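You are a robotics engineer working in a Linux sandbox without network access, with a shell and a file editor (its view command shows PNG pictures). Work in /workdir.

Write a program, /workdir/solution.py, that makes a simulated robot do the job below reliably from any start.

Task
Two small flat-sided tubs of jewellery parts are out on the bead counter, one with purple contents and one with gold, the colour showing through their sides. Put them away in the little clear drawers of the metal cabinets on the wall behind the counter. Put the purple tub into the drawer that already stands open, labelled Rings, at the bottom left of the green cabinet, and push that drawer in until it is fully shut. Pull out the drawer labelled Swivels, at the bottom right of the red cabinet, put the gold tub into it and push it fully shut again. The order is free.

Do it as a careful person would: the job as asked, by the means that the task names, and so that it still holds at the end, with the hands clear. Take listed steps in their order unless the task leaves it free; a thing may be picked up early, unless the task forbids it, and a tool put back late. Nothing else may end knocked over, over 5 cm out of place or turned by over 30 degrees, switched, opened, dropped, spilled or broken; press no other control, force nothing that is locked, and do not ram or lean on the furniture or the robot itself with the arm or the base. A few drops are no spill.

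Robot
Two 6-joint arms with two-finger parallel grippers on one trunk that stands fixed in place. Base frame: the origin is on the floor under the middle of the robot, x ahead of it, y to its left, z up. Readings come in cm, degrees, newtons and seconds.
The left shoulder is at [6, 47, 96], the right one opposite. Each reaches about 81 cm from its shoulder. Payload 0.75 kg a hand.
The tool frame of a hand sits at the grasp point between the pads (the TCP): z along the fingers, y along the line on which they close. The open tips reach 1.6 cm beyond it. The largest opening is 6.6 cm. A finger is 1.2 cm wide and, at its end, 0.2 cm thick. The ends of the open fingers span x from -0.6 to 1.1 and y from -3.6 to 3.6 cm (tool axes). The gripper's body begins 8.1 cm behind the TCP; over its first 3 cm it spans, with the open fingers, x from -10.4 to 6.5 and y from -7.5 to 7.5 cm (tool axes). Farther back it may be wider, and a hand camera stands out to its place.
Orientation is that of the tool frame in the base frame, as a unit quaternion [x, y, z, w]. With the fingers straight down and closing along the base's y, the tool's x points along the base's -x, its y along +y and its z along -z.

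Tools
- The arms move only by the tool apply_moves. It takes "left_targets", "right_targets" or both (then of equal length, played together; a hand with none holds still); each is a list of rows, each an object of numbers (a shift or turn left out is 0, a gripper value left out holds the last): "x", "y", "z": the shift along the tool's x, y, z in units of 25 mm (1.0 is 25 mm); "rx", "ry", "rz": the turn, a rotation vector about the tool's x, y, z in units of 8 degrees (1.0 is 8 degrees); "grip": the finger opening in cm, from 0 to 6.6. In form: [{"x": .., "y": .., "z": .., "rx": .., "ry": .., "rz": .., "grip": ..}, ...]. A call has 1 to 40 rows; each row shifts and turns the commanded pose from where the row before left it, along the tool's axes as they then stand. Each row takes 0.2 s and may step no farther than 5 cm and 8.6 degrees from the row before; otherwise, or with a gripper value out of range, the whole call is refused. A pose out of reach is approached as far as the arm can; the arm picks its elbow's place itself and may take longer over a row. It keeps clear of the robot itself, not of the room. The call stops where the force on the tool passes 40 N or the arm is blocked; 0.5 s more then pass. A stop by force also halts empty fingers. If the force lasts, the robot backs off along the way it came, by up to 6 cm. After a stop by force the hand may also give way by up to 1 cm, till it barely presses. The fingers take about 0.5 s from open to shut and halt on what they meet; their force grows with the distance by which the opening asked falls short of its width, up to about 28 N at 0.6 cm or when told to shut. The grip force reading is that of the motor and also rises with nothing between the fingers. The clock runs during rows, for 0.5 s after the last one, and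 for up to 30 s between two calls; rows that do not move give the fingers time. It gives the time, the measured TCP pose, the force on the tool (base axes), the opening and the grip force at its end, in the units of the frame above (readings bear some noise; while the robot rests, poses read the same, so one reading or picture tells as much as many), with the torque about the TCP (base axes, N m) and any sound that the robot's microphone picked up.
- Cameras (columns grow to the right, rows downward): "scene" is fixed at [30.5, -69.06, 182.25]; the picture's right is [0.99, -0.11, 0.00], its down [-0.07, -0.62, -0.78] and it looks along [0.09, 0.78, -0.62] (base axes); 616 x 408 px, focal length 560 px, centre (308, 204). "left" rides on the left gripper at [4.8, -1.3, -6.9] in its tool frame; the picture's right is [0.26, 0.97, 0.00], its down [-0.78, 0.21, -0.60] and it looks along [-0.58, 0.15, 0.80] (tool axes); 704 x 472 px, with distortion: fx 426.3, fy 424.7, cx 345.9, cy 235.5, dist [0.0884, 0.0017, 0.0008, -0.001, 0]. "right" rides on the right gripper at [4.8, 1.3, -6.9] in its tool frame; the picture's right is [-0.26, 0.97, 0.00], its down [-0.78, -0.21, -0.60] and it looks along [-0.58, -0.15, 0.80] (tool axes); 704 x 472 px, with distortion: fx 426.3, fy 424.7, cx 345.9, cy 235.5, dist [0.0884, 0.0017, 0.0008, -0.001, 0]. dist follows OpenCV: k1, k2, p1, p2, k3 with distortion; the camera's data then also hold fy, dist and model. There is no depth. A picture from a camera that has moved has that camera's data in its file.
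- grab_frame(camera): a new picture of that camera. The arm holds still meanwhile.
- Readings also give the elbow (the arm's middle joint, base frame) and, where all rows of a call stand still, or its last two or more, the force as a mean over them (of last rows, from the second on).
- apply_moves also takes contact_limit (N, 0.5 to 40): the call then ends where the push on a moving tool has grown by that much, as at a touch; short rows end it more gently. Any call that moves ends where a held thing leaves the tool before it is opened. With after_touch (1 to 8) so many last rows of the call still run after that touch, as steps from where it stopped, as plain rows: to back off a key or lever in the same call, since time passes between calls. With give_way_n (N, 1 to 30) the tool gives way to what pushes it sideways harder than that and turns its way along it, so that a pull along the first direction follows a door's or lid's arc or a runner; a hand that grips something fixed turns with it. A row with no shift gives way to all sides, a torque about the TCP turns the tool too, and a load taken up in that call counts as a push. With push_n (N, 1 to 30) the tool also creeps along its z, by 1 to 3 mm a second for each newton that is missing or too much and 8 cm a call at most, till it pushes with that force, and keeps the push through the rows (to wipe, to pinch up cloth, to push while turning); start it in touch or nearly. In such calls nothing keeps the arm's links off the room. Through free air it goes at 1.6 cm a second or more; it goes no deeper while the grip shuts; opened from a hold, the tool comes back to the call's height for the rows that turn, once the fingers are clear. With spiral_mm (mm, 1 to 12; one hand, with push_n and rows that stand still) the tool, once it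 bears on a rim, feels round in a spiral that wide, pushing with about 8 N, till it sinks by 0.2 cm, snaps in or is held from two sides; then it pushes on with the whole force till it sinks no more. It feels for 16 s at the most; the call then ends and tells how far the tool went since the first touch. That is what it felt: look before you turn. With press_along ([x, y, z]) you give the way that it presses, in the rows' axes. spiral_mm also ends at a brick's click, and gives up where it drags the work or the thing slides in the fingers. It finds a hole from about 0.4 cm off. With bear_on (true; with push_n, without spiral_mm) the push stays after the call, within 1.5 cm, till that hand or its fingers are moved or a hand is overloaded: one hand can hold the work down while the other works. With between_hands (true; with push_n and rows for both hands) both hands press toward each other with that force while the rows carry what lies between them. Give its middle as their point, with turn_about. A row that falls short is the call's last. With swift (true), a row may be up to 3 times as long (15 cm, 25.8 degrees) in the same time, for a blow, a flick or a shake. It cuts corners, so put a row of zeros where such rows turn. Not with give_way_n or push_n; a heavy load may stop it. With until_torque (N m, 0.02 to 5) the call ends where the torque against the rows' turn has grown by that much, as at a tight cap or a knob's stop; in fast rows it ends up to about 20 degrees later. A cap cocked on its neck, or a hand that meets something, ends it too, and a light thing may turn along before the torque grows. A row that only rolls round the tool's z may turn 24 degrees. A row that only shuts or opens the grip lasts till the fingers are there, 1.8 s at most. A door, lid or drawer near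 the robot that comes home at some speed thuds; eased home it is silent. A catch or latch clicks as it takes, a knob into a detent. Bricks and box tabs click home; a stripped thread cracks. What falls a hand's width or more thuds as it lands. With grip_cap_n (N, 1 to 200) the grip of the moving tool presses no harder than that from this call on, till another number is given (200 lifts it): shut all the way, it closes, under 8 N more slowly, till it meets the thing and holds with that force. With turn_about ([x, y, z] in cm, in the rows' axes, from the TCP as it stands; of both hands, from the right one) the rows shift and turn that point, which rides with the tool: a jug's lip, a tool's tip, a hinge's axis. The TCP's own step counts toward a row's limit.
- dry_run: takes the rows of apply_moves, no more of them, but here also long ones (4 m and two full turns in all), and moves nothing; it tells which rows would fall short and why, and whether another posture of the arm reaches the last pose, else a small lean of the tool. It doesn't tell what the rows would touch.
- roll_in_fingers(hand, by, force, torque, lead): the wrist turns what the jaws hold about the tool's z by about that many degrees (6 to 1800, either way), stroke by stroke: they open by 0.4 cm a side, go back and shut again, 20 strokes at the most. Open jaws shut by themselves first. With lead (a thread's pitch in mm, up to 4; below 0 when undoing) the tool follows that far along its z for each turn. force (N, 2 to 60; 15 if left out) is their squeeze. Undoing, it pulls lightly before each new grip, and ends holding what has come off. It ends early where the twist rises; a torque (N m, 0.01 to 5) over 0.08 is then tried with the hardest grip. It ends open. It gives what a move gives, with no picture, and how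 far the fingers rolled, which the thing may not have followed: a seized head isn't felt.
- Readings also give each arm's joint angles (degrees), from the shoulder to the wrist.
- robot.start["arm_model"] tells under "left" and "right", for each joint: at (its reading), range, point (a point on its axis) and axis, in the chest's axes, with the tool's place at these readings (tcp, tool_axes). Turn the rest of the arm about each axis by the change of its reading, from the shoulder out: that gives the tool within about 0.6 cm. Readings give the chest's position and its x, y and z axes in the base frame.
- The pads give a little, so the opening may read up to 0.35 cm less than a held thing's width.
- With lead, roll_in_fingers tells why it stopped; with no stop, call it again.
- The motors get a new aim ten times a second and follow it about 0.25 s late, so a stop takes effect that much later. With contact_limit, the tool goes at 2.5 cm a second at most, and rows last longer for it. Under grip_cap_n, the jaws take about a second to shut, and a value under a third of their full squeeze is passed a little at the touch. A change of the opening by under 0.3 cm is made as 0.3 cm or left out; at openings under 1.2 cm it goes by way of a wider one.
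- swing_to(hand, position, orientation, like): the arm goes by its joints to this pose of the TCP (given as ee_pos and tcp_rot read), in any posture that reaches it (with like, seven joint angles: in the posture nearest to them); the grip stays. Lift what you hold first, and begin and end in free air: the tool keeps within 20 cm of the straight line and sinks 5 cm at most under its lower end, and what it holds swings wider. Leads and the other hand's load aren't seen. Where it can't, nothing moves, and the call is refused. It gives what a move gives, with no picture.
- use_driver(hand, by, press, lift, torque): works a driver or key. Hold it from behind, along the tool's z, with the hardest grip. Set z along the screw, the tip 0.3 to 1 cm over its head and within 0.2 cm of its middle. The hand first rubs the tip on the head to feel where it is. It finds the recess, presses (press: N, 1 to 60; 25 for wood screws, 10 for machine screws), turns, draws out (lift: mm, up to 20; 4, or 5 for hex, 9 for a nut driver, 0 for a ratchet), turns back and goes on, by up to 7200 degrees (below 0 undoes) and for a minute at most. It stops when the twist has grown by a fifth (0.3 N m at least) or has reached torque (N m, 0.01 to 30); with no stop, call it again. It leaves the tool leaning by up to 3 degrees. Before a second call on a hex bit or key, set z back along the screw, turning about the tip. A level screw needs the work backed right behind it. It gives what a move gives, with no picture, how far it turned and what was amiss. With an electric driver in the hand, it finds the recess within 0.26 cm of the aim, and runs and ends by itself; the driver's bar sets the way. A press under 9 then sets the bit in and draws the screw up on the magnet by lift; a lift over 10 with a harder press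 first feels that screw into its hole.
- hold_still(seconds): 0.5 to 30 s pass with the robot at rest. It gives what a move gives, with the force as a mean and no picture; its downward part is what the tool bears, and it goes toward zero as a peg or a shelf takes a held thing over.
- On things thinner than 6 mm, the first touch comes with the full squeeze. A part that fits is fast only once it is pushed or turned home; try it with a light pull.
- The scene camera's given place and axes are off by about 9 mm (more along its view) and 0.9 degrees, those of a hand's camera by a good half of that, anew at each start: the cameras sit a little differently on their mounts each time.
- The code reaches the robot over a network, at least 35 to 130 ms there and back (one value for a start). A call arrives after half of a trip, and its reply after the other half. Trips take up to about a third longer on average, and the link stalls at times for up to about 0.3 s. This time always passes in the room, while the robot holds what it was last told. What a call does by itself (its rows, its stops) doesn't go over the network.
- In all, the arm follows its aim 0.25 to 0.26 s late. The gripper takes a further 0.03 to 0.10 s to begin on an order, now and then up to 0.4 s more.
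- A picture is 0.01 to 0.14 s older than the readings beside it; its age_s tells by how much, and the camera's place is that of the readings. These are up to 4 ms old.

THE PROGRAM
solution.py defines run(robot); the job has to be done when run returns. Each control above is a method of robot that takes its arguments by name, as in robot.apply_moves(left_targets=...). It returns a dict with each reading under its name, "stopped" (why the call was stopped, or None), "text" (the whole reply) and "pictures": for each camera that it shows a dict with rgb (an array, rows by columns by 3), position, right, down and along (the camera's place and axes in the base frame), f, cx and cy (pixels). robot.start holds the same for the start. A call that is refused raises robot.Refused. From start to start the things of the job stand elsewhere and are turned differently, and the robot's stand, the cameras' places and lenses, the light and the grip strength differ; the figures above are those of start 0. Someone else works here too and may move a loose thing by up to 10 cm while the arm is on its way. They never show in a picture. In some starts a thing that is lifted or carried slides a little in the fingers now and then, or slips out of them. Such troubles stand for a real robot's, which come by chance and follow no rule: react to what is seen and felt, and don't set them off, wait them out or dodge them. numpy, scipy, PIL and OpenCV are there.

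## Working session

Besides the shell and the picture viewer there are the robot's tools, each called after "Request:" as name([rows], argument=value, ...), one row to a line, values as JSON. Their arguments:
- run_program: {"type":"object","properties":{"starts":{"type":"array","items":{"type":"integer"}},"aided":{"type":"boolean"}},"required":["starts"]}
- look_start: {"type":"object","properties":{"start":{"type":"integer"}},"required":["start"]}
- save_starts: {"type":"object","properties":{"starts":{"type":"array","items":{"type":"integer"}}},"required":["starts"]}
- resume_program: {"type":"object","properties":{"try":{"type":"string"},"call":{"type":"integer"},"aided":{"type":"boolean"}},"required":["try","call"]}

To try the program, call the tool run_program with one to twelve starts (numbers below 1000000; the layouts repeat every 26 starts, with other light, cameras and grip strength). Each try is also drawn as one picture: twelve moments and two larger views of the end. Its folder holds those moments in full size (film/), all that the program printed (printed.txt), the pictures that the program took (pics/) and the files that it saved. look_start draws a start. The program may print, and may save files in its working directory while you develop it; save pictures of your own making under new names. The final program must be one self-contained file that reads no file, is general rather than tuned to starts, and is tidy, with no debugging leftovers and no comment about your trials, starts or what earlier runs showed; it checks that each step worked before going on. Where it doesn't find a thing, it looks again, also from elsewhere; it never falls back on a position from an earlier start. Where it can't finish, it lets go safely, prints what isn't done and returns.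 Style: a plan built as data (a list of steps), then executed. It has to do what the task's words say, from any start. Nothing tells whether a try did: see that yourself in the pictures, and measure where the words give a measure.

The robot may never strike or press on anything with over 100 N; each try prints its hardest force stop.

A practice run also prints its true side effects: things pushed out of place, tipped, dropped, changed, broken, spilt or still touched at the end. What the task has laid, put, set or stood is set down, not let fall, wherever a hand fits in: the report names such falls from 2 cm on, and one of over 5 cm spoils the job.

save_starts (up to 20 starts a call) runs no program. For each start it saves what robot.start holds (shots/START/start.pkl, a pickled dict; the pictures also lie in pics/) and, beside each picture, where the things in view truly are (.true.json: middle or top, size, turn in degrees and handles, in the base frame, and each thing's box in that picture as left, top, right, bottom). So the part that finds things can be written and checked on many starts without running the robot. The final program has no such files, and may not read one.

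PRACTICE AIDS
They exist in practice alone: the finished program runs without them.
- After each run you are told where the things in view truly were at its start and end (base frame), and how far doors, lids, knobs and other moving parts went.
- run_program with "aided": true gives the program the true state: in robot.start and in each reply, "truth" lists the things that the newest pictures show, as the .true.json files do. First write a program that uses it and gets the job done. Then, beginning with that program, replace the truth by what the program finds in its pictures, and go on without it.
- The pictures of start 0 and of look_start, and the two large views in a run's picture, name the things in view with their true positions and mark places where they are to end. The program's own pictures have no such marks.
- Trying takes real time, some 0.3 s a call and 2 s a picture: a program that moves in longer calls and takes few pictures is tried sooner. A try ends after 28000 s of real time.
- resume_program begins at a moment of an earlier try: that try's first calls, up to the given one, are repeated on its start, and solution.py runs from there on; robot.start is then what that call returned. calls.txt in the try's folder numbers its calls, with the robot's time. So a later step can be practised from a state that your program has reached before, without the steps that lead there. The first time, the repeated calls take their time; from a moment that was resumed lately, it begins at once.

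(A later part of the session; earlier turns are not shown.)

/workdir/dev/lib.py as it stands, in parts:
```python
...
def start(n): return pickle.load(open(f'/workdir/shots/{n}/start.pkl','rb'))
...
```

View /workdir/dev/look_520016.png

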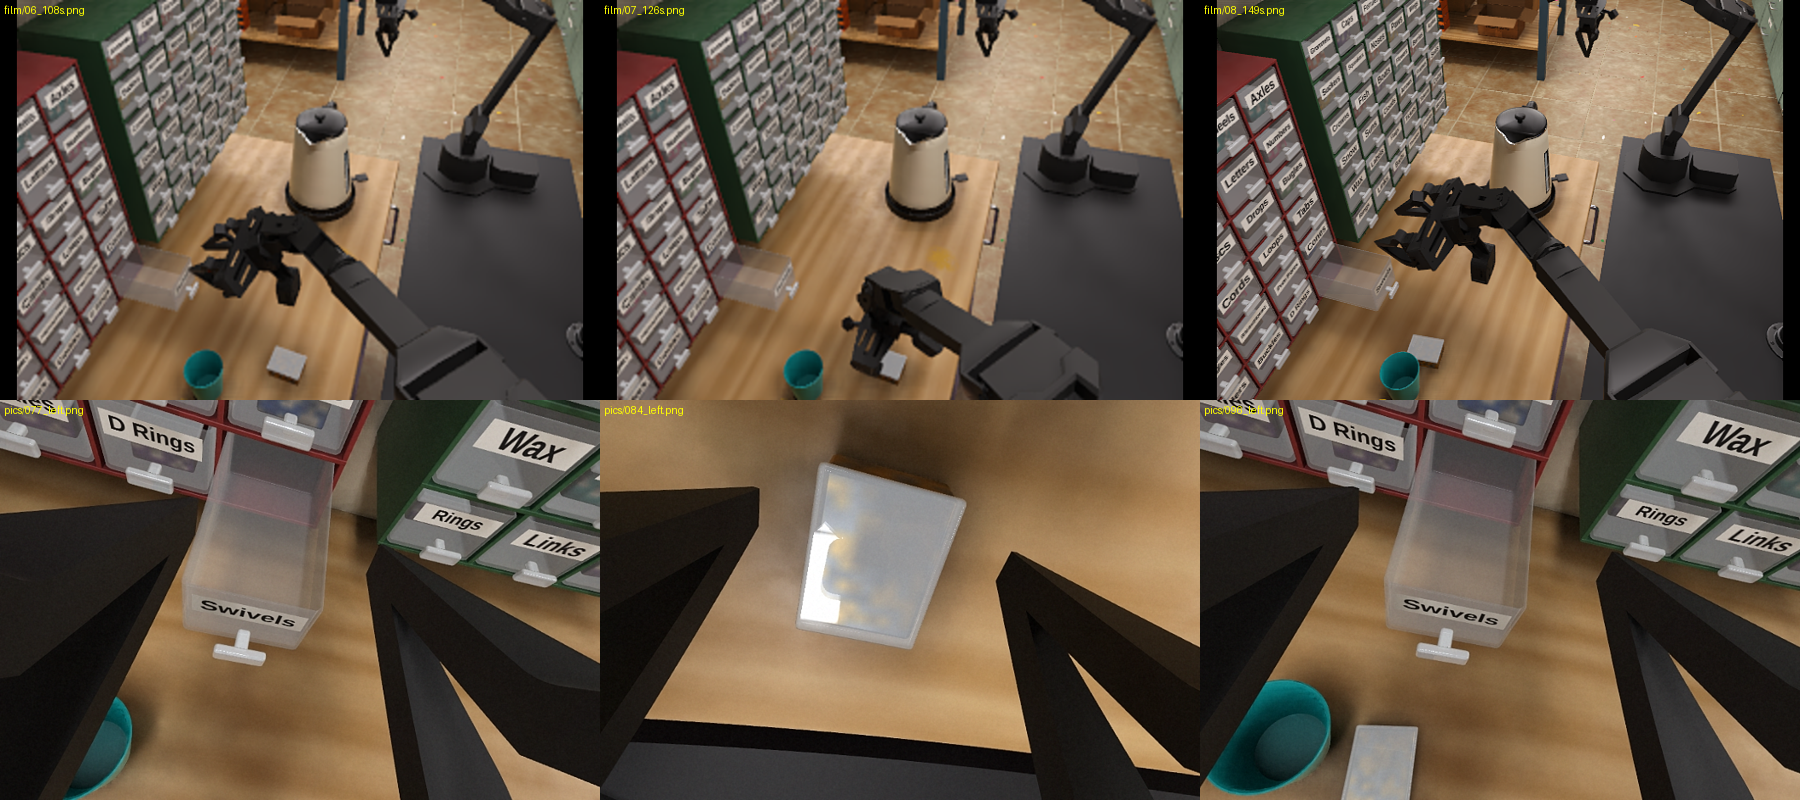

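```bash
cd /workdir; cat src/c_arm.py; cat src/z_dev.py; cat mk.sh
```

```text
# ---------------------------------------------------------------- arms

# Balls (x, y, z, radius) that cover the open hand, in the tool frame.
HAND_BALLS = np.array([
    (0.45, -3.3, 0.8, 0.9), (0.45, 3.3, 0.8, 0.9), (0.3, -4.1, -1.5, 1.5), (0.3, 4.1, -1.5, 1.5),
    (0.1, -4.8, -4.5, 2.5), (0.1, 4.8, -4.5, 2.5), (0, -5, -10, 3), (0, 5, -10, 3), (0, 0, -11, 4),
    (4.3, 0, -8.5, 2.5), (-7.3, 0, -11.5, 3.5), (-3.5, 0, -12, 3.5), (0, 0, -16, 4.2),
    (0, 0, -20, 4.5)])


def rows_between(start, end):
    """The rows of apply_moves that take the commanded pose from start to end."""
    change = offset(start, end)
    count = int(max(np.linalg.norm(change[:3]) / 4.8, np.linalg.norm(change[3:]) / 8.4)) + 1
    rows = []
    for k in range(count):
        axes = nudged(start, change * k / count)[:3, :3]
        values = np.r_[change[:3] @ axes / 2.5, change[3:] @ axes / 8] / count
        rows.append(dict(zip(("x", "y", "z", "rx", "ry", "rz"), values.tolist())))
    return rows


class Arm:
    """An arm with its hand and camera. Poses are true ones in the room frame unless said."""

    UPPER, FORE, HAND, CRANK = 30.585, 30.0, 19.98, 11.23

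    def __init__(self, robot, side):
        model = robot.start["arm_model"][side]
        self.robot, self.side, self.reply = robot, side, robot.start
        self.shoulder = np.add(model["point"][1], robot.start["chest position"])
        self.sign = np.sign(model["axis"][0][2])
        self.limits = np.delete(np.array(model["range"]), 2, axis=0)
        self.limits[2, 0], self.limits[4, 0] = 26, 12
        # How far the true joints lie from their readings, then the shift into the room frame.
        self.error = np.zeros(9)
        self.doubt = spread(1.5, 1, 1, 4, 2.5, 1.5, 0.7, 1, 0.4)
        self.looked_from = self.read()
        # Friction: how far each joint's aim has to lead it, going down (row 0) and up (row 1).
        self.lead = np.array([(-0.2, -1.4, -0.7, -0.4, -0.3, -0.3), (0.2, 0.4, 0.5, 0.4, 0.3, 0.3)])
        self.aim, self.way = self.read(), np.full(6, -1)
        self.mount = np.linalg.inv(self.reading()) @ camera_pose(robot.start["pictures"][side])
        self.mount_known = self.located = False
        # The pose of a held tub in the tool frame, and the grasp by which it was taken.
        self.held = self.grasp = None

    def chain(self, joints):
        """The elbow's place and the tool's pose in the base frame."""
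        swing = turn("z", self.sign * joints[0])
        elbow = self.shoulder + self.UPPER * (swing @ turn("y", joints[1] + self.CRANK))[:, 2]
        fore = swing @ turn("y", joints[1] + joints[2])
        tool = (fore @ turn("z", self.sign * joints[3]) @ turn("y", joints[4])
                @ turn("z", self.sign * joints[5]))
        return elbow, pose(elbow + self.FORE * fore[:, 2] + self.HAND * tool[:, 2], tool)

    def solve(self, tool):
        """Joint angles for a pose in the base frame; the arm is stretched if that is too far."""
        wrist = tool[:3, 3] - self.HAND * tool[:3, 2] - self.shoulder
        cosine = (wrist @ wrist - self.UPPER ** 2 - self.FORE ** 2) / (2 * self.UPPER * self.FORE)
        bend = np.arccos(np.clip(cosine, -1, 1))
        lift = (np.arctan2(np.hypot(*wrist[:2]), wrist[2])
                - np.arctan2(self.FORE * np.sin(bend), self.UPPER + self.FORE * np.cos(bend)))
        swing, lift, bend = np.degrees([np.arctan2(wrist[1], wrist[0]), lift, bend])
        rest = (turn("z", swing) @ turn("y", lift + bend)).T @ tool[:3, :3]
        roll, pitch, spin = np.degrees([np.arctan2(rest[1, 2], rest[0, 2]),
                                        np.arccos(np.clip(rest[2, 2], -1, 1)),
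                                        np.arctan2(rest[2, 1], -rest[2, 0])])
        return np.array([self.sign * swing, lift - self.CRANK, bend + self.CRANK,
                         self.sign * roll, pitch, self.sign * spin])

    def reading(self):
        rotation = Rotation.from_quat(self.reply[self.side + "_tcp_rot"]).as_matrix()
        return pose(self.reply[self.side + "_ee_pos"], rotation)

    def read(self):
        return self.solve(self.reading())

    def opening(self):
        return self.reply[self.side + "_opening"]

    def grips(self, held):
        """Whether the fingers stand as they do on a tub that has this pose in the tool frame."""
        return abs(self.opening() - TUB_SIZE[np.abs(held[1, :3]).argmax()]) < 0.5

    def tool(self, joints=None, error=None):
        """Where the tool truly is when the joints read so, by default as they do now."""
        joints = self.read() if joints is None else joints
        error = self.error if error is None else error
        return shifted(self.chain(joints + error[:6])[1], error[6:])

    def joints_for(self, tool):
        return self.solve(shifted(tool, -self.error[6:])) - self.error[:6]

    def slack(self, joints):
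        """How many degrees the joint nearest to a limit has left."""
        return np.minimum(joints - self.limits[:, 0], self.limits[:, 1] - joints).min()

    def reaches(self, *tools, slack=3.0):
        joints = np.array([self.joints_for(tool) for tool in tools])
        return self.slack(joints) > slack and np.ptp(joints, axis=0).max() < 90

    def strain(self, tool):
        """From 0 with a well bent elbow to 1 with the arm at full stretch."""
        return np.clip(1 - (self.joints_for(tool)[2] - self.limits[2, 0]) / 25, 0, 1) ** 2

    def above(self, tool, height):
        """The pose this much higher, drawn toward the shoulder if it would be out of reach."""
        inward = unit((self.shoulder + self.error[6:] - tool[:3, 3]) * (1, 1, 0))
        for back in np.linspace(0, 0.8 * height, 9):
            higher = shifted(tool, height * Z + back * inward)
            if self.joints_for(higher)[2] > self.limits[2, 0] + 2:
                break
        return higher

    def balls(self, joints):
        """Centres and radii of balls that cover the hand, what it holds and the forearm."""
        elbow = self.chain(joints + self.error[:6])[0] + self.error[6:]
        tool = self.tool(joints)
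        balls = HAND_BALLS
        if self.held is not None:
            balls = np.vstack([balls, np.r_[placed(self.held, TUB_CORNERS).mean(axis=0), 4.0]])
        fore = np.linspace(tool[:3, 3] - self.HAND * tool[:3, 2], elbow, 6)[1:]
        return np.vstack([placed(tool, balls[:, :3]), fore]), np.r_[balls[:, 3], np.full(5, 4.0)]

    def send(self, rows, **options):
        """Play rows, and tell whether they ran to their end."""
        for first in range(0, len(rows), 40):
            targets = {self.side + "_targets": rows[first:first + 40]}
            self.reply = self.robot.apply_moves(**targets, **options)
            if self.reply["stopped"]:
                self.aim, self.way = self.read(), np.full(6, -1)
                return False
        return True

    def follow(self, path, touching=False, resumes=2):
        """Go through these joint readings, leading each joint by its friction.

        A joint that goes on as it last went keeps its present lead; one that turns back gets the
        lead that it last needed that way. A move that may end in a touch teaches nothing.
        """
        rows, start = [], self.read()
        last, lead = start, self.aim - start
        for joints in path:
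            moves = np.abs(joints - last) > 0.08
            way = np.where(moves, joints > last, self.way)
            lead = np.where(way == self.way, lead, self.lead[way, range(6)])
            aim = np.where(moves, joints + lead, self.aim)
            rows += rows_between(self.chain(self.aim)[1], self.chain(aim)[1])
            self.aim, self.way, last = aim, way, np.where(moves, joints, last)
        if not self.send(rows):
            return self.resume(path, touching, resumes)
        gone = (self.read() - start) * (2 * self.way - 1)
        if touching:
            self.way = np.full(6, -1)
        for k in np.flatnonzero((self.way >= 0) & (gone > 1.0)):
            self.lead[self.way[k], k] = np.clip(self.aim[k] - self.read()[k], -2.5, 2.5)

    def resume(self, path, touching, resumes):
        """Deal with a stop. A stretched arm's own friction can read as a force that stops it."""
        why = self.reply["stopped"]
        if self.held is not None and not self.grips(self.held):
            raise Trouble("the tub slipped out of the fingers")
        if "force" in why and touching:
            return
        if "force" not in why or not resumes or self.read()[2] > self.limits[2, 0] + 35:
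            raise Trouble(f"the {self.side} arm {why}")
        nearest = np.linalg.norm(np.array(path) - self.read(), axis=1).argmin()
        self.follow(path[nearest:], touching, resumes - 1)

    def line(self, goal, step=2.0, touching=False):
        """Move the tool straight to the goal, by about step cm a row."""
        start = self.tool()
        change = offset(start, goal)
        count = int(max(np.linalg.norm(change[:3]), np.linalg.norm(change[3:]) / 3) / step) + 1
        path = [self.joints_for(nudged(start, change * (k + 1) / count)) for k in range(count)]
        if min(map(self.slack, path)) < -10:
            raise Trouble(f"the {self.side} arm does not reach there")
        self.follow(path, touching)

    def settle(self, goal, within=(0.15, 0.12, 0.3)):
        """Move to the goal in free air and take out what friction leaves over."""
        for _ in range(5):
            miss = offset(self.tool(), goal)
            if (np.abs(miss[:3]) < within).all() and np.abs(miss[3:]).max() < 1.2:
                return
            self.line(goal, step=1.2)

    def grip(self, opening, **options):
        self.send([{"grip": float(opening)}], **options)

    def view(self):
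        """A new picture of the hand's camera, without the fingers and what they hold."""
        view = View(self.robot.grab_frame(camera=self.side)["pictures"][self.side])
        if not self.mount_known:
            fit = view.fit(finger_edges(self.opening()), lambda change: nudged(self.mount, change),
                           spread(0.7, 0.5, 0.7, 0.4, 0.4, 0.4), contrast=0.15, tries=3000)
            if fit.share > 0.88:
                self.mount, self.mount_known = nudged(self.mount, fit.change), True
        for side, k in itertools.product((-1, 1), range(len(FINGER) - 1)):
            view.hide(finger_corners(self.opening(), side, FINGER[k:k + 2]), self.mount)
        view.camera = self.tool() @ self.mount
        return view

    def locate(self, view, outs, drawer=None, unsure=0.3):
        """Correct the arm's error by the cabinets in view, and measure how far a drawer is out.

        Gives the drawer's opening, or None if the picture does not fit.
        """
        if self.held is not None:
            view.hide(placed(self.held, TUB_CORNERS), self.mount)
        joints, tool = self.read(), self.tool()
        wander = min(1.0, 0.15 + np.abs(joints - self.looked_from).max() / 50)
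        doubt = self.doubt + wander ** 2 * spread(0.3, 0.3, 0.3, 1.5, 0.7, 0.7, 0.25, 0.25, 0.25)
        probes = [self.tool(error=self.error + step) for step in 0.01 * np.eye(9)]
        slope = 100 * np.array([offset(tool, probe) for probe in probes]).T
        prior = np.eye(7) * unsure ** 2
        prior[:6, :6] = slope @ doubt @ slope.T
        fit = view.fit(cabinet_edges(view.camera[:3, 3], outs, drawer),
                       lambda change: nudged(tool, change) @ self.mount, prior, tries=2500)
        if not self.mount_known or fit.count < 50 or fit.share < 0.45:
            return None
        gain = doubt @ slope.T @ np.linalg.inv(prior[:6, :6])
        self.error = self.error + gain @ fit.change[:6]
        self.doubt = doubt - gain @ (prior - fit.covariance)[:6, :6] @ gain.T
        self.error[6:] += offset(self.tool(), nudged(tool, fit.change))[:3]
        self.looked_from, self.located = joints, True
        view.camera = self.tool() @ self.mount
        return outs.get(drawer, 0.0) + fit.change[6]

    def held_tub(self, view, guess):
        """The pose in the tool frame of a tub between the fingers, or None."""
        results = []
        for prior in (spread(0.5, 0.12, 0.5, 1.5, 8, 1.5), spread(1.0, 0.2, 1.0, 3, 20, 4)):
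            results.append(view.fit_lid(guess, prior, self.mount, HELD_EDGES, contrast=0.04))
            if results[0][1].share > 0.85:
                break
        tub, fit = max(results, key=lambda result: result[1].count * result[1].share)
        return tub if fit.count > 25 and fit.share > 0.7 else None



# ======== development harness
import pickle, time, functools, traceback
np.set_printoptions(precision=2, suppress=True, linewidth=200)
LOG, OUT, DEPTH, ROBOT = [], open("dev.txt", "w"), [0], [None]
def heading_of(frame): return np.degrees(np.arctan2(frame[1, 0], frame[0, 0]))
def say(*a): print(" " * DEPTH[0], *a, file=OUT, flush=True)
def brief(T): return f"{T[:3,3]} h{heading_of(T):.0f} s{slant(T):.0f}"
def wrap(cls, name, after=None, enter=False):
    f = getattr(cls, name)
    @functools.wraps(f)
    def g(self, *a, **k):
        if enter: say(">", name, *[x.side if isinstance(x, Arm) else x for x in a if isinstance(x, (str, Arm))]); DEPTH[0] += 1
        before = self.tool() if isinstance(self, Arm) else None
        try: r = f(self, *a, **k)
        except Trouble as e:
            if enter: say("! ", e)
            raise
        finally:
            if enter: DEPTH[0] -= 1
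        if after: after(self, r, before, *a, **k)
        return r
    setattr(cls, name, g); return g
def a_view(s, v, b):
    v.index = len(LOG); LOG.append(dict(pic=v.picture, tool=s.tool(), mount=s.mount, op=s.opening(), held=s.held, side=s.side, outs=None, tub=None))
def a_locate(s, r, b, v, outs, drawer=None, unsure=0):
    LOG[v.index].update(tool=s.tool(), outs=dict(outs, **({drawer: r} if drawer and r is not None else {})))
    say(f"#{v.index} t{s.reply['t']:.0f} locate {drawer} {r if r is None else round(r,2)} n{FIT[0].count} {FIT[0].share:.2f} corr {offset(b, s.tool())}")
def a_held(s, r, b, v, guess):
    LOG[v.index].update(held=r if r is not None else guess)
    say(f"#{v.index} held n{FIT[0].count} {FIT[0].share:.2f} change {FIT[0].change} op {s.opening()}")
def a_lid(s, r, b, guess, prior, camera, *a, **k):
    if not IN[0] and camera is s.camera:
        if hasattr(s, "index"): LOG[s.index].update(tub=r[0])
        say(f"#{getattr(s,'index','')} lid n{r[1].count} {r[1].share:.2f} change {r[1].change} at {brief(r[0])}")
IN = [0]; FIT = [None]
wrap(View, "fit", lambda s, r, b, *a, **k: FIT.__setitem__(0, r))
_tubs = View.tubs
def tubs(s):
    IN[0] = 1; r = _tubs(s); IN[0] = 0
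    if not hasattr(s, "index"): s.index = len(LOG); LOG.append(dict(pic=s.picture, tool=s.camera, mount=np.eye(4), op=None, held=None, side="scene", outs=None, tub=None))
    say(f"#{s.index} {LOG[s.index]['side']} tubs", *[f"{brief(t)} {rest_of(t)} {s.colour(t)}" for t in r]); return r
View.tubs = tubs
wrap(View, "fit_tipped", lambda s, r, b, *a: IN[0] or say(f"#{getattr(s,'index','')} tipped {r[1]:.2f} at {brief(r[0])} change {offset(a[0], r[0])}"))
wrap(Arm, "view", a_view); wrap(Arm, "locate", a_locate); wrap(Arm, "held_tub", a_held); wrap(View, "fit_lid", a_lid)
wrap(Arm, "settle", lambda s, r, b, goal, **k: say(f"settle miss {offset(s.tool(), goal)}") if np.abs(offset(s.tool(), goal)[:3]).max() > .25 else None)
wrap(Arm, "line", lambda s, r, b, goal, step=0, touching=False: touching and say(f"touch miss {offset(s.tool(), goal)} F {s.reply[s.side+'_wrist_force']} tip {placed(s.tool(), np.array([0,0,TIP_Z]))}" + (f" tub {brief(s.tool() @ s.held)} low {placed(s.tool() @ s.held, TUB_CORNERS)[:,2].min():.2f}" if s.held is not None else "")))
wrap(Arm, "grip", lambda s, r, b, o, **k: o < 6 and say(f"grip {o} -> {s.opening()} {s.reply[s.side+'_grip_force']}N moved {offset(b, s.tool())[:3]}", *[l for l in s.reply['text'].splitlines() if 'sound' in l or 'heard' in l]))
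wrap(Job, "choose", lambda s, r, b, *a: say(f"choose {r[0].arm.side} style {r[0].style} h{heading_of(r[0].tool):.0f} cost {r[0].cost:.2f}", "" if r[1] is None else "STAGE " + rest_of(r[1]) + brief(r[1])))
for n in ("find", "take", "set_down", "recover", "lies_in"): wrap(Job, n, enter=True)
W = {n: wrap(Job, n, enter=True) for n in {f.__name__ for w, f, *a in PLAN}}
PLAN = [(w, W[f.__name__], *a) for w, f, *a in PLAN]
wrap(View, "drawer_out", lambda s, r, b, d: say(f"   scan {r}") if r is None else None)
_run = run
class Spy:
    def __init__(s, r):
        s.r = r; s.start = r.start; s.Refused = r.Refused; s.yr = None; s.last = {}
        for c in ("left", "right"):
            if c not in s.start["pictures"]: s.start["pictures"].update(r.grab_frame(camera=c)["pictures"])
    def grab_frame(s, **k):
        g = s.r.grab_frame(**k)
        for t in g.get("truth", []):
            if t["name"] == "rings drawer": s.yr = t["centre"][1]
        for t in g.get("truth", []):
            if s.yr is not None and t["name"].split()[0] in ("rings", "swivels") and "compart" not in t["name"]:
                o = f"{t['now']}" if "now" in t else f"{np.array(t['centre']) - s.yr * Y} yaw {t['yaw']} tilt {t.get('tilt')}"
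                if s.last.get(t["name"]) != o: say("   TRUE", t["name"], o)
                s.last[t["name"]] = o
        return g
    def apply_moves(s, **k):
        r = s.r.apply_moves(**k)
        if r["stopped"]: say("STOP", r["stopped"][:150], r["left_wrist_force"], r["right_wrist_force"])
        for l in r["text"].splitlines():
            if not l.startswith(("t:", "left", "right", "chest", "stopped", "stops so far")): say("TEXT", l[:200])
        return r
def run(robot):
    try: _run(Spy(robot))
    finally:
        for e in LOG:
            e["pic"] = dict(e["pic"], rgb=cv2.imencode(".png", np.asarray(e["pic"]["rgb"]))[1])
        pickle.dump(LOG, open("log.pkl", "wb"))
#!/bin/bash
cd /workdir; if [ "$1" = final ]; then cat src/[a-w]_*.py > solution.py; else cat src/[a-w]_*.py src/z_dev.py $1 > solution.py; fi; python -m py_compile solution.py
```

```bash
cd /workdir; cp solution.py dev/solution_run045.py; ./mk.sh; md5sum solution.py dev/solution_run045.py
```

```text
67fb8d6b25766f11e468322aced44359  solution.py
cbde2d47957869189b1e12c8469c86fb  dev/solution_run045.py
```

Request:
run_program(starts=[520018])

```text
start 520018: the program ran to its end; ended at 214 s after 116 calls; force stops 0; side effects: none; picture: runs/046_start520018/film.png
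truly, at the start (base frame, cm): rings tub middle [29.4, -15.7, 87.4], turned 170.0 degrees; rings compartment top [59.6, -12.8, 98.8], turned -90.0 degrees; rings drawer middle [61.4, -12.8, 100.4], slid to 11.5 (shut 0.0, open 11.5); swivels drawer middle [72.9, 1.2, 100.4], slid to 0.0 (shut 0.0, open 11.5); swivels tub middle [34.9, -6.0, 87.4], turned -103.0 degrees; swivels compartment top [71.1, 1.2, 98.8], turned -90.0 degrees; kettle lid middle [41.1, -43.5, 107.5], turned to -0.0 degrees (shut 0.0, open 82.0); kettle middle [41.0, -46.3, 97.4], turned -90.0 degrees; kettle switch middle [31.3, -48.7, 89.8], turned to 0.0 degrees (shut 0.0, open 14.0); spare jar cap middle [38.0, 61.0, 94.1], turned -90.0 degrees; spare jar middle [38.0, 61.0, 90.2], turned -90.0 degrees; kettle base middle [41.0, -43.2, 87.1], turned -90.0 degrees; sequin bowl middle [48.7, 43.0, 88.8], turned 0.0 degrees; glass gravel jar cap middle [38.0, 73.0, 94.1], turned -90.0 degrees; glass gravel jar middle [38.0, 73.0, 90.2], turned -90.0 degrees; sequin spoon middle [46.7, 29.0, 86.7], turned 0.0 degrees
truly, at the end (base frame, cm): rings tub middle [70.8, -12.6, 100.3], turned -91.0 degrees; rings drawer middle [72.9, -12.8, 100.4], slid to -0.0 (shut 0.0, open 11.5); swivels drawer middle [72.9, 1.2, 100.4], slid to -0.0 (shut 0.0, open 11.5); swivels tub middle [70.7, 0.4, 100.3], turned -95.0 degrees; swivels compartment top [71.1, 1.2, 98.8], turned -90.0 degrees; kettle lid middle [41.1, -43.5, 107.5], turned to -0.0 degrees (shut 0.0, open 82.0); kettle middle [41.0, -46.3, 97.4], turned -90.0 degrees; spare jar cap middle [38.0, 61.0, 94.1], turned -90.0 degrees; kettle switch middle [31.3, -48.7, 89.8], turned to 0.0 degrees (shut 0.0, open 14.0); spare jar middle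 [38.0, 61.0, 90.2], turned -90.0 degrees; kettle base middle [41.0, -43.2, 87.1], turned -90.0 degrees; sequin bowl middle [48.7, 43.0, 88.8], turned 0.0 degrees; glass gravel jar cap middle [38.0, 73.0, 94.1], turned -90.0 degrees; moons tub middle [70.1, 42.2, 120.1], turned -93.0 degrees; berries tub middle [70.1, -45.6, 120.1], turned -87.0 degrees; washers tub middle [70.1, 42.2, 126.7], turned -91.0 degrees
truly, parts that move: rings drawer slides from 0 (shut) to 115 (open) mm: 115 at the start, -0 to 115 on the way, -0 at the end; swivels drawer slides from 0 (shut) to 115 (open) mm: 0 at the start, 0 to 113.7 on the way, -0 at the end; kettle lid turns from 0 (shut) to 82 (open) degrees: -0 at the start, -0 to -0 on the way, -0 at the end; kettle switch turns from 0 (shut) to 14 (open) degrees: 0 at the start, 0 to 0 on the way, 0 at the end; snow drawer slides from 0 (shut) to 115 (open) mm: -0 at the start, -0 to -0 on the way, -0 at the end; wax drawer slides from 0 (shut) to 115 (open) mm: 0 at the start, 0 to 0 on the way, 0 at the end; crowns drawer slides from 0 (shut) to 115 (open) mm: 0 at the start, 0 to 0 on the way, 0 at the end; suns drawer slides from 0 (shut) to 115 (open) mm: 0 at the start, 0 to 0 on the way, 0 at the end
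Both tubs are put away and both drawers are shut.
```

```bash
cd /workdir; cat > solution.py <<'E'
def run(robot):
    print(robot.start["stopped"])
    print(robot.start["text"])
    print(robot.hold_still(seconds=0.5)["text"])
E
grep -v -E "lid n|locate|TRUE" runs/046_start520018/dev.txt | cut -c1-170 | head -90
```

```text
 > survey
 > stow purple Rings
  > find purple
   #0 scene tubs [29.27 -3.19 88.89] h79 s0 upright purple [34.87  6.66 88.6 ] h-12 s0 upright gold
  > pull Rings
  choose right style (5, 1.0) h-101 cost 1.85 
  #2 right tubs [34.88  6.34 88.51] h-13 s0 upright gold [29.41 -3.23 88.44] h80 s0 upright purple
  choose right style (5, 1.0) h-100 cost 1.79 
  > take purple
  > find purple
   #4 scene tubs
   #5 right tubs [29.39 -9.37 88.64] h77 s0 upright purple [34.97  6.73 88.42] h-13 s0 upright None
  choose right style (5, 1.0) h-103 cost 3.01 
  #6 right tubs [29.24 -9.67 88.5 ] h77 s0 upright purple [34.83  6.27 88.5 ] h-13 s0 upright gold
  choose right style (5, 1.0) h-103 cost 1.79 
  > take purple
   grip 0 -> 4.58 33.0N moved [-0.01 -0.01 -0.11]
   #8 held n87 0.99 change [-0.13 -0.04  0.05 -0.38 -0.28 -0.19] op 4.58
  settle miss [ 0.12  0.02  0.38  0.14 -0.49  0.29]
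  #10 held n75 0.84 change [-0.13  0.03  0.3   0.28  1.83  0.51] op 4.58
  #11 held n83 0.93 change [-0.01  0.    0.01  0.14 -0.04  0.09] op 4.58
  settle miss [ 0.21 -0.04  0.27 -0.38 -0.17 -0.08]
  touch miss [-0.04 -0.27 -0.15  0.08  0.18 -0.08] F [2.4, 3.3, 6.2] tip [ 59.71   0.27 103.61] tub [ 57.67   0.25 102.84] h180 s44 low 98.75
  grip 5.2 -> 5.16 0.1N moved [ 0.14 -0.27 -0.08]
  > lies_in right Rings
 > shut Rings
  grip 0 -> 0.0 25.8N moved [ 0.03 -0.03 -0.36]
  settle miss [-0.18  0.04 -0.27  0.25  0.14 -0.33]
  touch miss [ 0.18 -0.08  0.16  0.23 -0.77  0.05] F [-26.7, -20.5, -4.8] tip [ 65.35   0.08 101.95]
 > pull Swivels
  grip 4.8 -> 4.8 0.0N moved [ 0.03 -0.15  0.05]
  grip 0 -> 3.0 12.3N moved [ 0.05 -0.03  0.03]
  touch miss [ 0.06  0.08  0.14 -0.17  0.11 -0.04] F [13.0, -18.5, -0.1] tip [53.42 13.8  99.4 ]
  grip 4.8 -> 4.8 0.0N moved [-0.07  0.21 -0.22]
 > stow gold Swivels
  > find gold
   #19 scene tubs [34.92  6.72 88.53] h-12 s0 upright gold
  > pull Swivels
  choose left style (15, 1.0) h-12 cost 3.16 
  #21 left tubs [35.07  6.55 88.6 ] h-12 s0 upright None
  choose left style (15, 1.0) h-12 cost 3.16 
  > take gold
   grip 0 -> 4.58 33.2N moved [ 0.    0.03 -0.  ]
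   #23 held n66 0.77 change [-0.28 -0.09  0.42 -0.14 -7.2  -0.27] op 4.58
  #25 held n81 0.96 change [ 0.25 -0.01 -0.4   0.22  6.47 -0.13] op 4.58
  #26 held n82 0.98 change [-0.01  0.    0.02  0.   -0.27  0.12] op 4.58
  touch miss [ 0.02 -0.   -0.19 -1.25  0.92  0.87] F [12.0, -19.9, 13.5] tip [ 59.78  13.67 104.01] tub [ 57.78  13.85 103.3 ] h-4 s50 low 99.07
  grip 5.2 -> 5.16 0.0N moved [-0.05 -0.09  0.04]
  > lies_in left Swivels
 > shut Swivels
  grip 0 -> 0.0 23.0N moved [-0.02  0.01 -0.02]
  touch miss [ 0.29  0.19 -0.11  0.16 -0.08  0.3 ] F [-17.5, 14.3, 2.4] tip [ 65.35  13.8  102.17]
 > rest
```

Request:
resume_program(try="045_start520018", call=111)

```text
start 520018: the program ran to its end; ended at 195 s after 1 calls; force stops 3, the hardest at 40 N; side effects: none; picture: runs/047_start520018/film.png
truly, at the start (base frame, cm): rings tub middle [29.4, -15.7, 87.4], turned 170.0 degrees; rings compartment top [59.6, -12.8, 98.8], turned -90.0 degrees; rings drawer middle [61.4, -12.8, 100.4], slid to 11.5 (shut 0.0, open 11.5); swivels drawer middle [72.9, 1.2, 100.4], slid to 0.0 (shut 0.0, open 11.5); swivels tub middle [34.9, -6.0, 87.4], turned -103.0 degrees; swivels compartment top [71.1, 1.2, 98.8], turned -90.0 degrees; kettle lid middle [41.1, -43.5, 107.5], turned to -0.0 degrees (shut 0.0, open 82.0); kettle middle [41.0, -46.3, 97.4], turned -90.0 degrees; kettle switch middle [31.3, -48.7, 89.8], turned to 0.0 degrees (shut 0.0, open 14.0); spare jar cap middle [38.0, 61.0, 94.1], turned -90.0 degrees; spare jar middle [38.0, 61.0, 90.2], turned -90.0 degrees; kettle base middle [41.0, -43.2, 87.1], turned -90.0 degrees; sequin bowl middle [48.7, 43.0, 88.8], turned 0.0 degrees; glass gravel jar cap middle [38.0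, 73.0, 94.1], turned -90.0 degrees; glass gravel jar middle [38.0, 73.0, 90.2], turned -90.0 degrees; sequin spoon middle [46.7, 29.0, 86.7], turned 0.0 degrees
truly, at the end (base frame, cm): rings tub middle [70.7, -12.9, 100.3], turned -84.0 degrees; rings drawer middle [72.9, -12.8, 100.4], slid to -0.0 (shut 0.0, open 11.5); swivels drawer middle [72.9, 1.2, 100.4], slid to -0.0 (shut 0.0, open 11.5); swivels tub middle [71.8, 0.6, 100.3], turned -94.0 degrees; swivels compartment top [71.1, 1.2, 98.8], turned -90.0 degrees; cones tub middle [70.1, 1.2, 106.9], turned -89.0 degrees; cones drawer middle [72.9, 1.2, 107.0], slid to -0.0 (shut 0.0, open 11.5); tabs tub middle [70.1, 1.2, 113.5], turned -89.0 degrees; d rings tub middle [70.1, 9.4, 100.3], turned -89.0 degrees; pom poms drawer middle [72.9, 9.4, 107.0], slid to 0.0 (shut 0.0, open 11.5); loops tub middle [70.1, 9.4, 113.5], turned -91.0 degrees; tabs drawer middle [72.9, 1.2, 113.6], slid to -0.0 (shut 0.0, open 11.5); d rings drawer middle [72.9, 9.4, 100.4], slid to -0.0 (shut 0.0, open 11.5); kettle lid middle [41.1, -43.5, 107.5], turned to -0.0 degrees (shut 0.0, open 82.0); loops drawer middle [72.9, 9.4, 113.6], slid to 0.0 (shut 0.0, open 11.5); bugles tub middle [70.1, 1.2, 120.1], turned -92.0 degrees
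truly, parts that move: rings drawer slides from 0 (shut) to 115 (open) mm: 115 at the start, -0 to 115 on the way, -0 at the end; swivels drawer slides from 0 (shut) to 115 (open) mm: 0 at the start, 0 to 115 on the way, -0 at the end; kettle lid turns from 0 (shut) to 82 (open) degrees: -0 at the start, -0 to -0 on the way, -0 at the end; kettle switch turns from 0 (shut) to 14 (open) degrees: 0 at the start, 0 to 0 on the way, 0 at the end; snow drawer slides from 0 (shut) to 115 (open) mm: -0 at the start, -0 to -0 on the way, -0 at the end; wax drawer slides from 0 (shut) to 115 (open) mm: 0 at the start, 0 to 0 on the way, 0 at the end; crowns drawer slides from 0 (shut) to 115 (open) mm: 0 at the start, 0 to 0 on the way, 0 at the end; suns drawer slides from 0 (shut) to 115 (open) mm: 0 at the start, 0 to 0 on the way, 0 at the end
None
t: 194.2
left_ee_pos: [58.66, 1.34, 105.55]
left_tcp_rot: [0.815, -0.091, 0.546, 0.171]
left_wrist_force: [16.8, -18.8, -1.9]
left_ft_torque: [-0.21, -0.01, -0.28]
left_opening: 0.0
left_grip_force: 0.1
left_joint angles: [47.0, 35.9, 0.0, 62.5, -59.8, 25.3, -103.3]
left_elbow: [21.31, 30.6, 116.8]
right_ee_pos: [31.86, -46.81, 121.25]
right_tcp_rot: [0.811, -0.561, 0.133, -0.097]
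right_wrist_force: [0.3, 0.3, 0.6]
right_ft_torque: [-0.01, 0.03, 0.04]
right_opening: 6.6
right_grip_force: 0.0
right_joint angles: [-0.1, -24.4, 0.0, 85.8, 0.5, 99.6, -110.6]
right_elbow: [-1.0, -46.99, 125.8]
left joints allow a turn about the tool's z of: [70.0, -280.0]
chest position: [-0.01, 0.01, 96.0]
chest axes: [[1.0, 0.0, 0.0], [0.0, 1.0, 0.0], [0.0, 0.0, 1.0]]
stops so far: 3, the hardest at 40 N
t: 195.3
left_ee_pos: [58.62, 1.37, 105.52]
left_tcp_rot: [0.815, -0.091, 0.546, 0.171]
left_wrist_force: [17.6, -19.1, -2.3]
left_mean force: [17.88, -18.76, -2.12]
left_ft_torque: [-0.22, 0.02, -0.28]
left_opening: 0.0
left_grip_force: 0.1
left_joint angles: [47.0, 35.7, 0.0, 62.8, -60.0, 25.3, -103.2]
left_elbow: [21.21, 30.58, 116.89]
right_ee_pos: [31.86, -46.81, 121.25]
right_tcp_rot: [0.811, -0.561, 0.133, -0.097]
right_wrist_force: [0.6, 0.4, 0.1]
right_mean force: [-0.03, -0.25, 0.2]
right_ft_torque: [0.0, 0.02, 0.01]
right_opening: 6.6
right_grip_force: 0.1
right_joint angles: [-0.1, -24.4, 0.0, 85.8, 0.5, 99.6, -110.6]
right_elbow: [-1.0, -46.99, 125.8]
chest position: [-0.01, 0.01, 96.0]
chest axes: [[1.0, 0.0, 0.0], [0.0, 1.0, 0.0], [0.0, 0.0, 1.0]]
stops so far: 3, the hardest at 40 N
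```

```bash
cd /workdir; cat > solution.py <<'E'
def run(robot):
    s = robot.start
    print(s["stopped"], "| left", s["left_ee_pos"], s["left_wrist_force"], "| right", s["right_ee_pos"], s["right_wrist_force"])
    print(s["text"].splitlines()[-1])
E
```

```text
(no output)
```

Request:
resume_program(try="045_start520018", call=110)

```text
start 520018: the program ran to its end; ended at 193 s after 0 calls; force stops 3, the hardest at 40 N; side effects: swivels drawer is still touched; picture: runs/048_start520018/film.png
truly, at the start (base frame, cm): rings tub middle [29.4, -15.7, 87.4], turned 170.0 degrees; rings compartment top [59.6, -12.8, 98.8], turned -90.0 degrees; rings drawer middle [61.4, -12.8, 100.4], slid to 11.5 (shut 0.0, open 11.5); swivels drawer middle [72.9, 1.2, 100.4], slid to 0.0 (shut 0.0, open 11.5); swivels tub middle [34.9, -6.0, 87.4], turned -103.0 degrees; swivels compartment top [71.1, 1.2, 98.8], turned -90.0 degrees; kettle lid middle [41.1, -43.5, 107.5], turned to -0.0 degrees (shut 0.0, open 82.0); kettle middle [41.0, -46.3, 97.4], turned -90.0 degrees; kettle switch middle [31.3, -48.7, 89.8], turned to 0.0 degrees (shut 0.0, open 14.0); spare jar cap middle [38.0, 61.0, 94.1], turned -90.0 degrees; spare jar middle [38.0, 61.0, 90.2], turned -90.0 degrees; kettle base middle [41.0, -43.2, 87.1], turned -90.0 degrees; sequin bowl middle [48.7, 43.0, 88.8], turned 0.0 degrees; glass gravel jar cap middle [38.0, 73.0, 94.1], turned -90.0 degrees; glass gravel jar middle [38.0, 73.0, 90.2], turned -90.0 degrees; sequin spoon middle [46.7, 29.0, 86.7], turned 0.0 degrees
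truly, at the end (base frame, cm): rings tub middle [70.7, -12.9, 100.3], turned -84.0 degrees; rings drawer middle [72.9, -12.8, 100.4], slid to -0.0 (shut 0.0, open 11.5); swivels drawer middle [72.9, 1.2, 100.4], slid to -0.0 (shut 0.0, open 11.5); swivels tub middle [71.8, 0.6, 100.3], turned -94.0 degrees; swivels compartment top [71.1, 1.2, 98.8], turned -90.0 degrees; cones tub middle [70.1, 1.2, 106.9], turned -89.0 degrees; cones drawer middle [72.9, 1.2, 107.0], slid to -0.0 (shut 0.0, open 11.5); d rings tub middle [70.1, 9.4, 100.3], turned -89.0 degrees; d rings drawer middle [72.9, 9.4, 100.4], slid to -0.0 (shut 0.0, open 11.5); tabs tub middle [70.1, 1.2, 113.5], turned -89.0 degrees; pom poms drawer middle [72.9, 9.4, 107.0], slid to 0.0 (shut 0.0, open 11.5); tabs drawer middle [72.9, 1.2, 113.6], slid to -0.0 (shut 0.0, open 11.5); loops tub middle [70.1, 9.4, 113.5], turned -91.0 degrees; loops drawer middle [72.9, 9.4, 113.6], slid to 0.0 (shut 0.0, open 11.5); kettle lid middle [41.1, -43.5, 107.5], turned to -0.0 degrees (shut 0.0, open 82.0); wax drawer middle [72.9, -12.8, 107.0], slid to 0.0 (shut 0.0, open 11.5)
truly, parts that move: rings drawer slides from 0 (shut) to 115 (open) mm: 115 at the start, -0 to 115 on the way, -0 at the end; swivels drawer slides from 0 (shut) to 115 (open) mm: 0 at the start, 0 to 115 on the way, -0 at the end; kettle lid turns from 0 (shut) to 82 (open) degrees: -0 at the start, -0 to -0 on the way, -0 at the end; kettle switch turns from 0 (shut) to 14 (open) degrees: 0 at the start, 0 to 0 on the way, 0 at the end; snow drawer slides from 0 (shut) to 115 (open) mm: -0 at the start, -0 to -0 on the way, -0 at the end; wax drawer slides from 0 (shut) to 115 (open) mm: 0 at the start, 0 to 0 on the way, 0 at the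 end; crowns drawer slides from 0 (shut) to 115 (open) mm: 0 at the start, 0 to 0 on the way, 0 at the end; suns drawer slides from 0 (shut) to 115 (open) mm: 0 at the start, 0 to 0 on the way, 0 at the end
stopped in row 15 (left hand): the force on the tool passed its limit at 40 N (the readings are from after the stop); the commanded pose is now the measured one | left [63.22, 0.63, 103.11] [11.6, -15.3, 1.6] | right [31.87, -46.82, 121.25] [0.1, 0.4, 0.6]
stopped in row 15 (left hand): the force on the tool passed its limit at 40 N (the readings are from after the stop); the commanded pose is now the measured one
```

Request:
resume_program(try="045_start520018", call=102)

```text
start 520018: the program ran to its end; ended at 180 s after 0 calls; force stops 2, the hardest at 40 N; side effects: swivels drawer is still touched; picture: runs/049_start520018/film.png
truly, at the start (base frame, cm): rings tub middle [29.4, -15.7, 87.4], turned 170.0 degrees; rings compartment top [59.6, -12.8, 98.8], turned -90.0 degrees; rings drawer middle [61.4, -12.8, 100.4], slid to 11.5 (shut 0.0, open 11.5); swivels drawer middle [72.9, 1.2, 100.4], slid to 0.0 (shut 0.0, open 11.5); swivels tub middle [34.9, -6.0, 87.4], turned -103.0 degrees; swivels compartment top [71.1, 1.2, 98.8], turned -90.0 degrees; kettle lid middle [41.1, -43.5, 107.5], turned to -0.0 degrees (shut 0.0, open 82.0); kettle middle [41.0, -46.3, 97.4], turned -90.0 degrees; kettle switch middle [31.3, -48.7, 89.8], turned to 0.0 degrees (shut 0.0, open 14.0); spare jar cap middle [38.0, 61.0, 94.1], turned -90.0 degrees; spare jar middle [38.0, 61.0, 90.2], turned -90.0 degrees; kettle base middle [41.0, -43.2, 87.1], turned -90.0 degrees; sequin bowl middle [48.7, 43.0, 88.8], turned 0.0 degrees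; glass gravel jar cap middle [38.0, 73.0, 94.1], turned -90.0 degrees; glass gravel jar middle [38.0, 73.0, 90.2], turned -90.0 degrees; sequin spoon middle [46.7, 29.0, 86.7], turned 0.0 degrees
truly, at the end (base frame, cm): rings tub middle [70.7, -12.9, 100.3], turned -84.0 degrees; rings drawer middle [72.9, -12.8, 100.4], slid to -0.0 (shut 0.0, open 11.5); swivels drawer middle [72.9, 1.2, 100.4], slid to -0.0 (shut 0.0, open 11.5); swivels tub middle [71.8, 0.6, 100.3], turned -94.0 degrees; swivels compartment top [71.1, 1.2, 98.8], turned -90.0 degrees; cones tub middle [70.1, 1.2, 106.9], turned -89.0 degrees; cones drawer middle [72.9, 1.2, 107.0], slid to -0.0 (shut 0.0, open 11.5); d rings tub middle [70.1, 9.4, 100.3], turned -89.0 degrees; tabs tub middle [70.1, 1.2, 113.5], turned -89.0 degrees; d rings drawer middle [72.9, 9.4, 100.4], slid to -0.0 (shut 0.0, open 11.5); pom poms drawer middle [72.9, 9.4, 107.0], slid to 0.0 (shut 0.0, open 11.5); tabs drawer middle [72.9, 1.2, 113.6], slid to -0.0 (shut 0.0, open 11.5); loops tub middle [70.1, 9.4, 113.5], turned -91.0 degrees; loops drawer middle [72.9, 9.4, 113.6], slid to 0.0 (shut 0.0, open 11.5); wax drawer middle [72.9, -12.8, 107.0], slid to 0.0 (shut 0.0, open 11.5); kettle lid middle [41.1, -43.5, 107.5], turned to -0.0 degrees (shut 0.0, open 82.0)
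truly, parts that move: rings drawer slides from 0 (shut) to 115 (open) mm: 115 at the start, -0 to 115 on the way, -0 at the end; swivels drawer slides from 0 (shut) to 115 (open) mm: 0 at the start, 0 to 115 on the way, -0 at the end; kettle lid turns from 0 (shut) to 82 (open) degrees: -0 at the start, -0 to -0 on the way, -0 at the end; kettle switch turns from 0 (shut) to 14 (open) degrees: 0 at the start, 0 to 0 on the way, 0 at the end; snow drawer slides from 0 (shut) to 115 (open) mm: -0 at the start, -0 to -0 on the way, -0 at the end; wax drawer slides from 0 (shut) to 115 (open) mm: 0 at the start, 0 to 0 on the way, 0 at the end; crowns drawer slides from 0 (shut) to 115 (open) mm: 0 at the start, 0 to 0 on the way, 0 at the end; suns drawer slides from 0 (shut) to 115 (open) mm: 0 at the start, 0 to 0 on the way, 0 at the end
stopped in row 13 (left hand): the force on the tool passed its limit at 40 N (the readings are from after the stop); the commanded pose is now the measured one | left [63.2, 0.69, 103.54] [1.9, -3.8, 1.1] | right [31.87, -46.82, 121.24] [0.2, 0.3, 0.5]
stopped in row 13 (left hand): the force on the tool passed its limit at 40 N (the readings are from after the stop); the commanded pose is now the measured one
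```

Request:
resume_program(try="045_start520018", call=36)

```text
start 520018: the program ran to its end; ended at 79 s after 0 calls; force stops 0; side effects: rings drawer is still touched; picture: runs/050_start520018/film.png
truly, at the start (base frame, cm): rings tub middle [29.4, -15.7, 87.4], turned 170.0 degrees; rings compartment top [59.6, -12.8, 98.8], turned -90.0 degrees; rings drawer middle [61.4, -12.8, 100.4], slid to 11.5 (shut 0.0, open 11.5); swivels drawer middle [72.9, 1.2, 100.4], slid to 0.0 (shut 0.0, open 11.5); swivels tub middle [34.9, -6.0, 87.4], turned -103.0 degrees; swivels compartment top [71.1, 1.2, 98.8], turned -90.0 degrees; kettle lid middle [41.1, -43.5, 107.5], turned to -0.0 degrees (shut 0.0, open 82.0); kettle middle [41.0, -46.3, 97.4], turned -90.0 degrees; kettle switch middle [31.3, -48.7, 89.8], turned to 0.0 degrees (shut 0.0, open 14.0); spare jar cap middle [38.0, 61.0, 94.1], turned -90.0 degrees; spare jar middle [38.0, 61.0, 90.2], turned -90.0 degrees; kettle base middle [41.0, -43.2, 87.1], turned -90.0 degrees; sequin bowl middle [48.7, 43.0, 88.8], turned 0.0 degrees; glass gravel jar cap middle [38.0, 73.0, 94.1], turned -90.0 degrees; glass gravel jar middle [38.0, 73.0, 90.2], turned -90.0 degrees; sequin spoon middle [46.7, 29.0, 86.7], turned 0.0 degrees
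truly, at the end (base frame, cm): rings tub middle [70.7, -12.9, 100.3], turned -84.0 degrees; rings drawer middle [72.9, -12.8, 100.4], slid to -0.0 (shut 0.0, open 11.5); swivels drawer middle [72.9, 1.2, 100.4], slid to 0.0 (shut 0.0, open 11.5); swivels tub middle [34.9, -6.0, 87.4], turned -103.0 degrees; swivels compartment top [71.1, 1.2, 98.8], turned -90.0 degrees; wax drawer middle [72.9, -12.8, 107.0], slid to 0.0 (shut 0.0, open 11.5); labels tub middle [70.1, -21.0, 106.9], turned -93.0 degrees; snow tub middle [70.1, -12.8, 113.5], turned -90.0 degrees; links drawer middle [72.9, -21.0, 100.4], slid to 0.0 (shut 0.0, open 11.5); labels drawer middle [72.9, -21.0, 107.0], slid to 0.0 (shut 0.0, open 11.5); snow drawer middle [72.9, -12.8, 113.6], slid to -0.0 (shut 0.0, open 11.5); cones tub middle [70.1, 1.2, 106.9], turned -89.0 degrees; suns drawer middle [72.9, -21.0, 113.6], slid to 0.0 (shut 0.0, open 11.5); cones drawer middle [72.9, 1.2, 107.0], slid to -0.0 (shut 0.0, open 11.5); bails tub middle [70.1, -29.2, 100.3], turned -85.0 degrees; tabs tub middle [70.1, 1.2, 113.5], turned -89.0 degrees
truly, parts that move: rings drawer slides from 0 (shut) to 115 (open) mm: 115 at the start, -0 to 115 on the way, -0 at the end; swivels drawer slides from 0 (shut) to 115 (open) mm: 0 at the start, 0 to 0 on the way, 0 at the end; kettle lid turns from 0 (shut) to 82 (open) degrees: -0 at the start, -0 to -0 on the way, -0 at the end; kettle switch turns from 0 (shut) to 14 (open) degrees: 0 at the start, 0 to 0 on the way, 0 at the end; snow drawer slides from 0 (shut) to 115 (open) mm: -0 at the start, -0 to -0 on the way, -0 at the end; wax drawer slides from 0 (shut) to 115 (open) mm: 0 at the start, 0 to 0 on the way, 0 at the end; crowns drawer slides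 from 0 (shut) to 115 (open) mm: 0 at the start, 0 to 0 on the way, 0 at the end; suns drawer slides from 0 (shut) to 115 (open) mm: 0 at the start, 0 to 0 on the way, 0 at the end
None | left [30.04, 47.05, 115.75] [-0.9, -0.4, 0.0] | right [64.42, -13.6, 102.48] [-26.5, -20.1, -4.3]
chest axes: [[1.0, 0.0, 0.0003], [0.0, 1.0, 0.0001], [-0.0003, -0.0001, 1.0]]
```

Request:
resume_program(try="045_start520018", call=89)

```text
start 520018: the program ran to its end; ended at 157 s after 0 calls; force stops 1, the hardest at 40 N; side effects: swivels tub is still touched; swivels drawer is still touched; picture: runs/051_start520018/film.png
truly, at the start (base frame, cm): rings tub middle [29.4, -15.7, 87.4], turned 170.0 degrees; rings compartment top [59.6, -12.8, 98.8], turned -90.0 degrees; rings drawer middle [61.4, -12.8, 100.4], slid to 11.5 (shut 0.0, open 11.5); swivels drawer middle [72.9, 1.2, 100.4], slid to 0.0 (shut 0.0, open 11.5); swivels tub middle [34.9, -6.0, 87.4], turned -103.0 degrees; swivels compartment top [71.1, 1.2, 98.8], turned -90.0 degrees; kettle lid middle [41.1, -43.5, 107.5], turned to -0.0 degrees (shut 0.0, open 82.0); kettle middle [41.0, -46.3, 97.4], turned -90.0 degrees; kettle switch middle [31.3, -48.7, 89.8], turned to 0.0 degrees (shut 0.0, open 14.0); spare jar cap middle [38.0, 61.0, 94.1], turned -90.0 degrees; spare jar middle [38.0, 61.0, 90.2], turned -90.0 degrees; kettle base middle [41.0, -43.2, 87.1], turned -90.0 degrees; sequin bowl middle [48.7, 43.0, 88.8], turned 0.0 degrees; glass gravel jar cap middle [38.0, 73.0, 94.1], turned -90.0 degrees; glass gravel jar middle [38.0, 73.0, 90.2], turned -90.0 degrees; sequin spoon middle [46.7, 29.0, 86.7], turned 0.0 degrees
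truly, at the end (base frame, cm): rings tub middle [70.7, -12.9, 100.3], turned -84.0 degrees; rings drawer middle [72.9, -12.8, 100.4], slid to -0.0 (shut 0.0, open 11.5); swivels drawer middle [61.4, 1.2, 100.4], slid to 11.44 (shut 0.0, open 11.5); swivels tub middle [58.9, 0.9, 102.8], turned -97.0 degrees; swivels compartment top [59.7, 1.2, 98.8], turned -90.0 degrees; cones tub middle [70.1, 1.2, 106.9], turned -89.0 degrees; tabs tub middle [70.1, 1.2, 113.5], turned -89.0 degrees; cones drawer middle [72.9, 1.2, 107.0], slid to -0.0 (shut 0.0, open 11.5); d rings tub middle [70.1, 9.4, 100.3], turned -89.0 degrees; loops tub middle [70.1, 9.4, 113.5], turned -91.0 degrees; pom poms drawer middle [72.9, 9.4, 107.0], slid to 0.0 (shut 0.0, open 11.5); tabs drawer middle [72.9, 1.2, 113.6], slid to -0.0 (shut 0.0, open 11.5); d rings drawer middle [72.9, 9.4, 100.4], slid to -0.0 (shut 0.0, open 11.5); kettle lid middle [41.1, -43.5, 107.5], turned to -0.0 degrees (shut 0.0, open 82.0); loops drawer middle [72.9, 9.4, 113.6], slid to 0.0 (shut 0.0, open 11.5); bugles tub middle [70.1, 1.2, 120.1], turned -92.0 degrees
truly, parts that move: rings drawer slides from 0 (shut) to 115 (open) mm: 115 at the start, -0 to 115 on the way, -0 at the end; swivels drawer slides from 0 (shut) to 115 (open) mm: 0 at the start, 0 to 114.5 on the way, 114.4 at the end; kettle lid turns from 0 (shut) to 82 (open) degrees: -0 at the start, -0 to -0 on the way, -0 at the end; kettle switch turns from 0 (shut) to 14 (open) degrees: 0 at the start, 0 to 0 on the way, 0 at the end; wax drawer slides from 0 (shut) to 115 (open) mm: 0 at the start, 0 to 0 on the way, 0 at the end; links drawer slides from 0 (shut) to 115 (open) mm: 0 at the start, 0 to 0 on the way, 0 at the end; labels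 drawer slides from 0 (shut) to 115 (open) mm: 0 at the start, 0 to 0 on the way, 0 at the end; snow drawer slides from 0 (shut) to 115 (open) mm: -0 at the start, -0 to -0 on the way, -0 at the end
None | left [58.01, 0.51, 105.44] [19.1, -26.7, 5.9] | right [31.86, -46.83, 121.24] [0.3, 0.1, 0.8]
stops so far: 1, the hardest at 40 N
```

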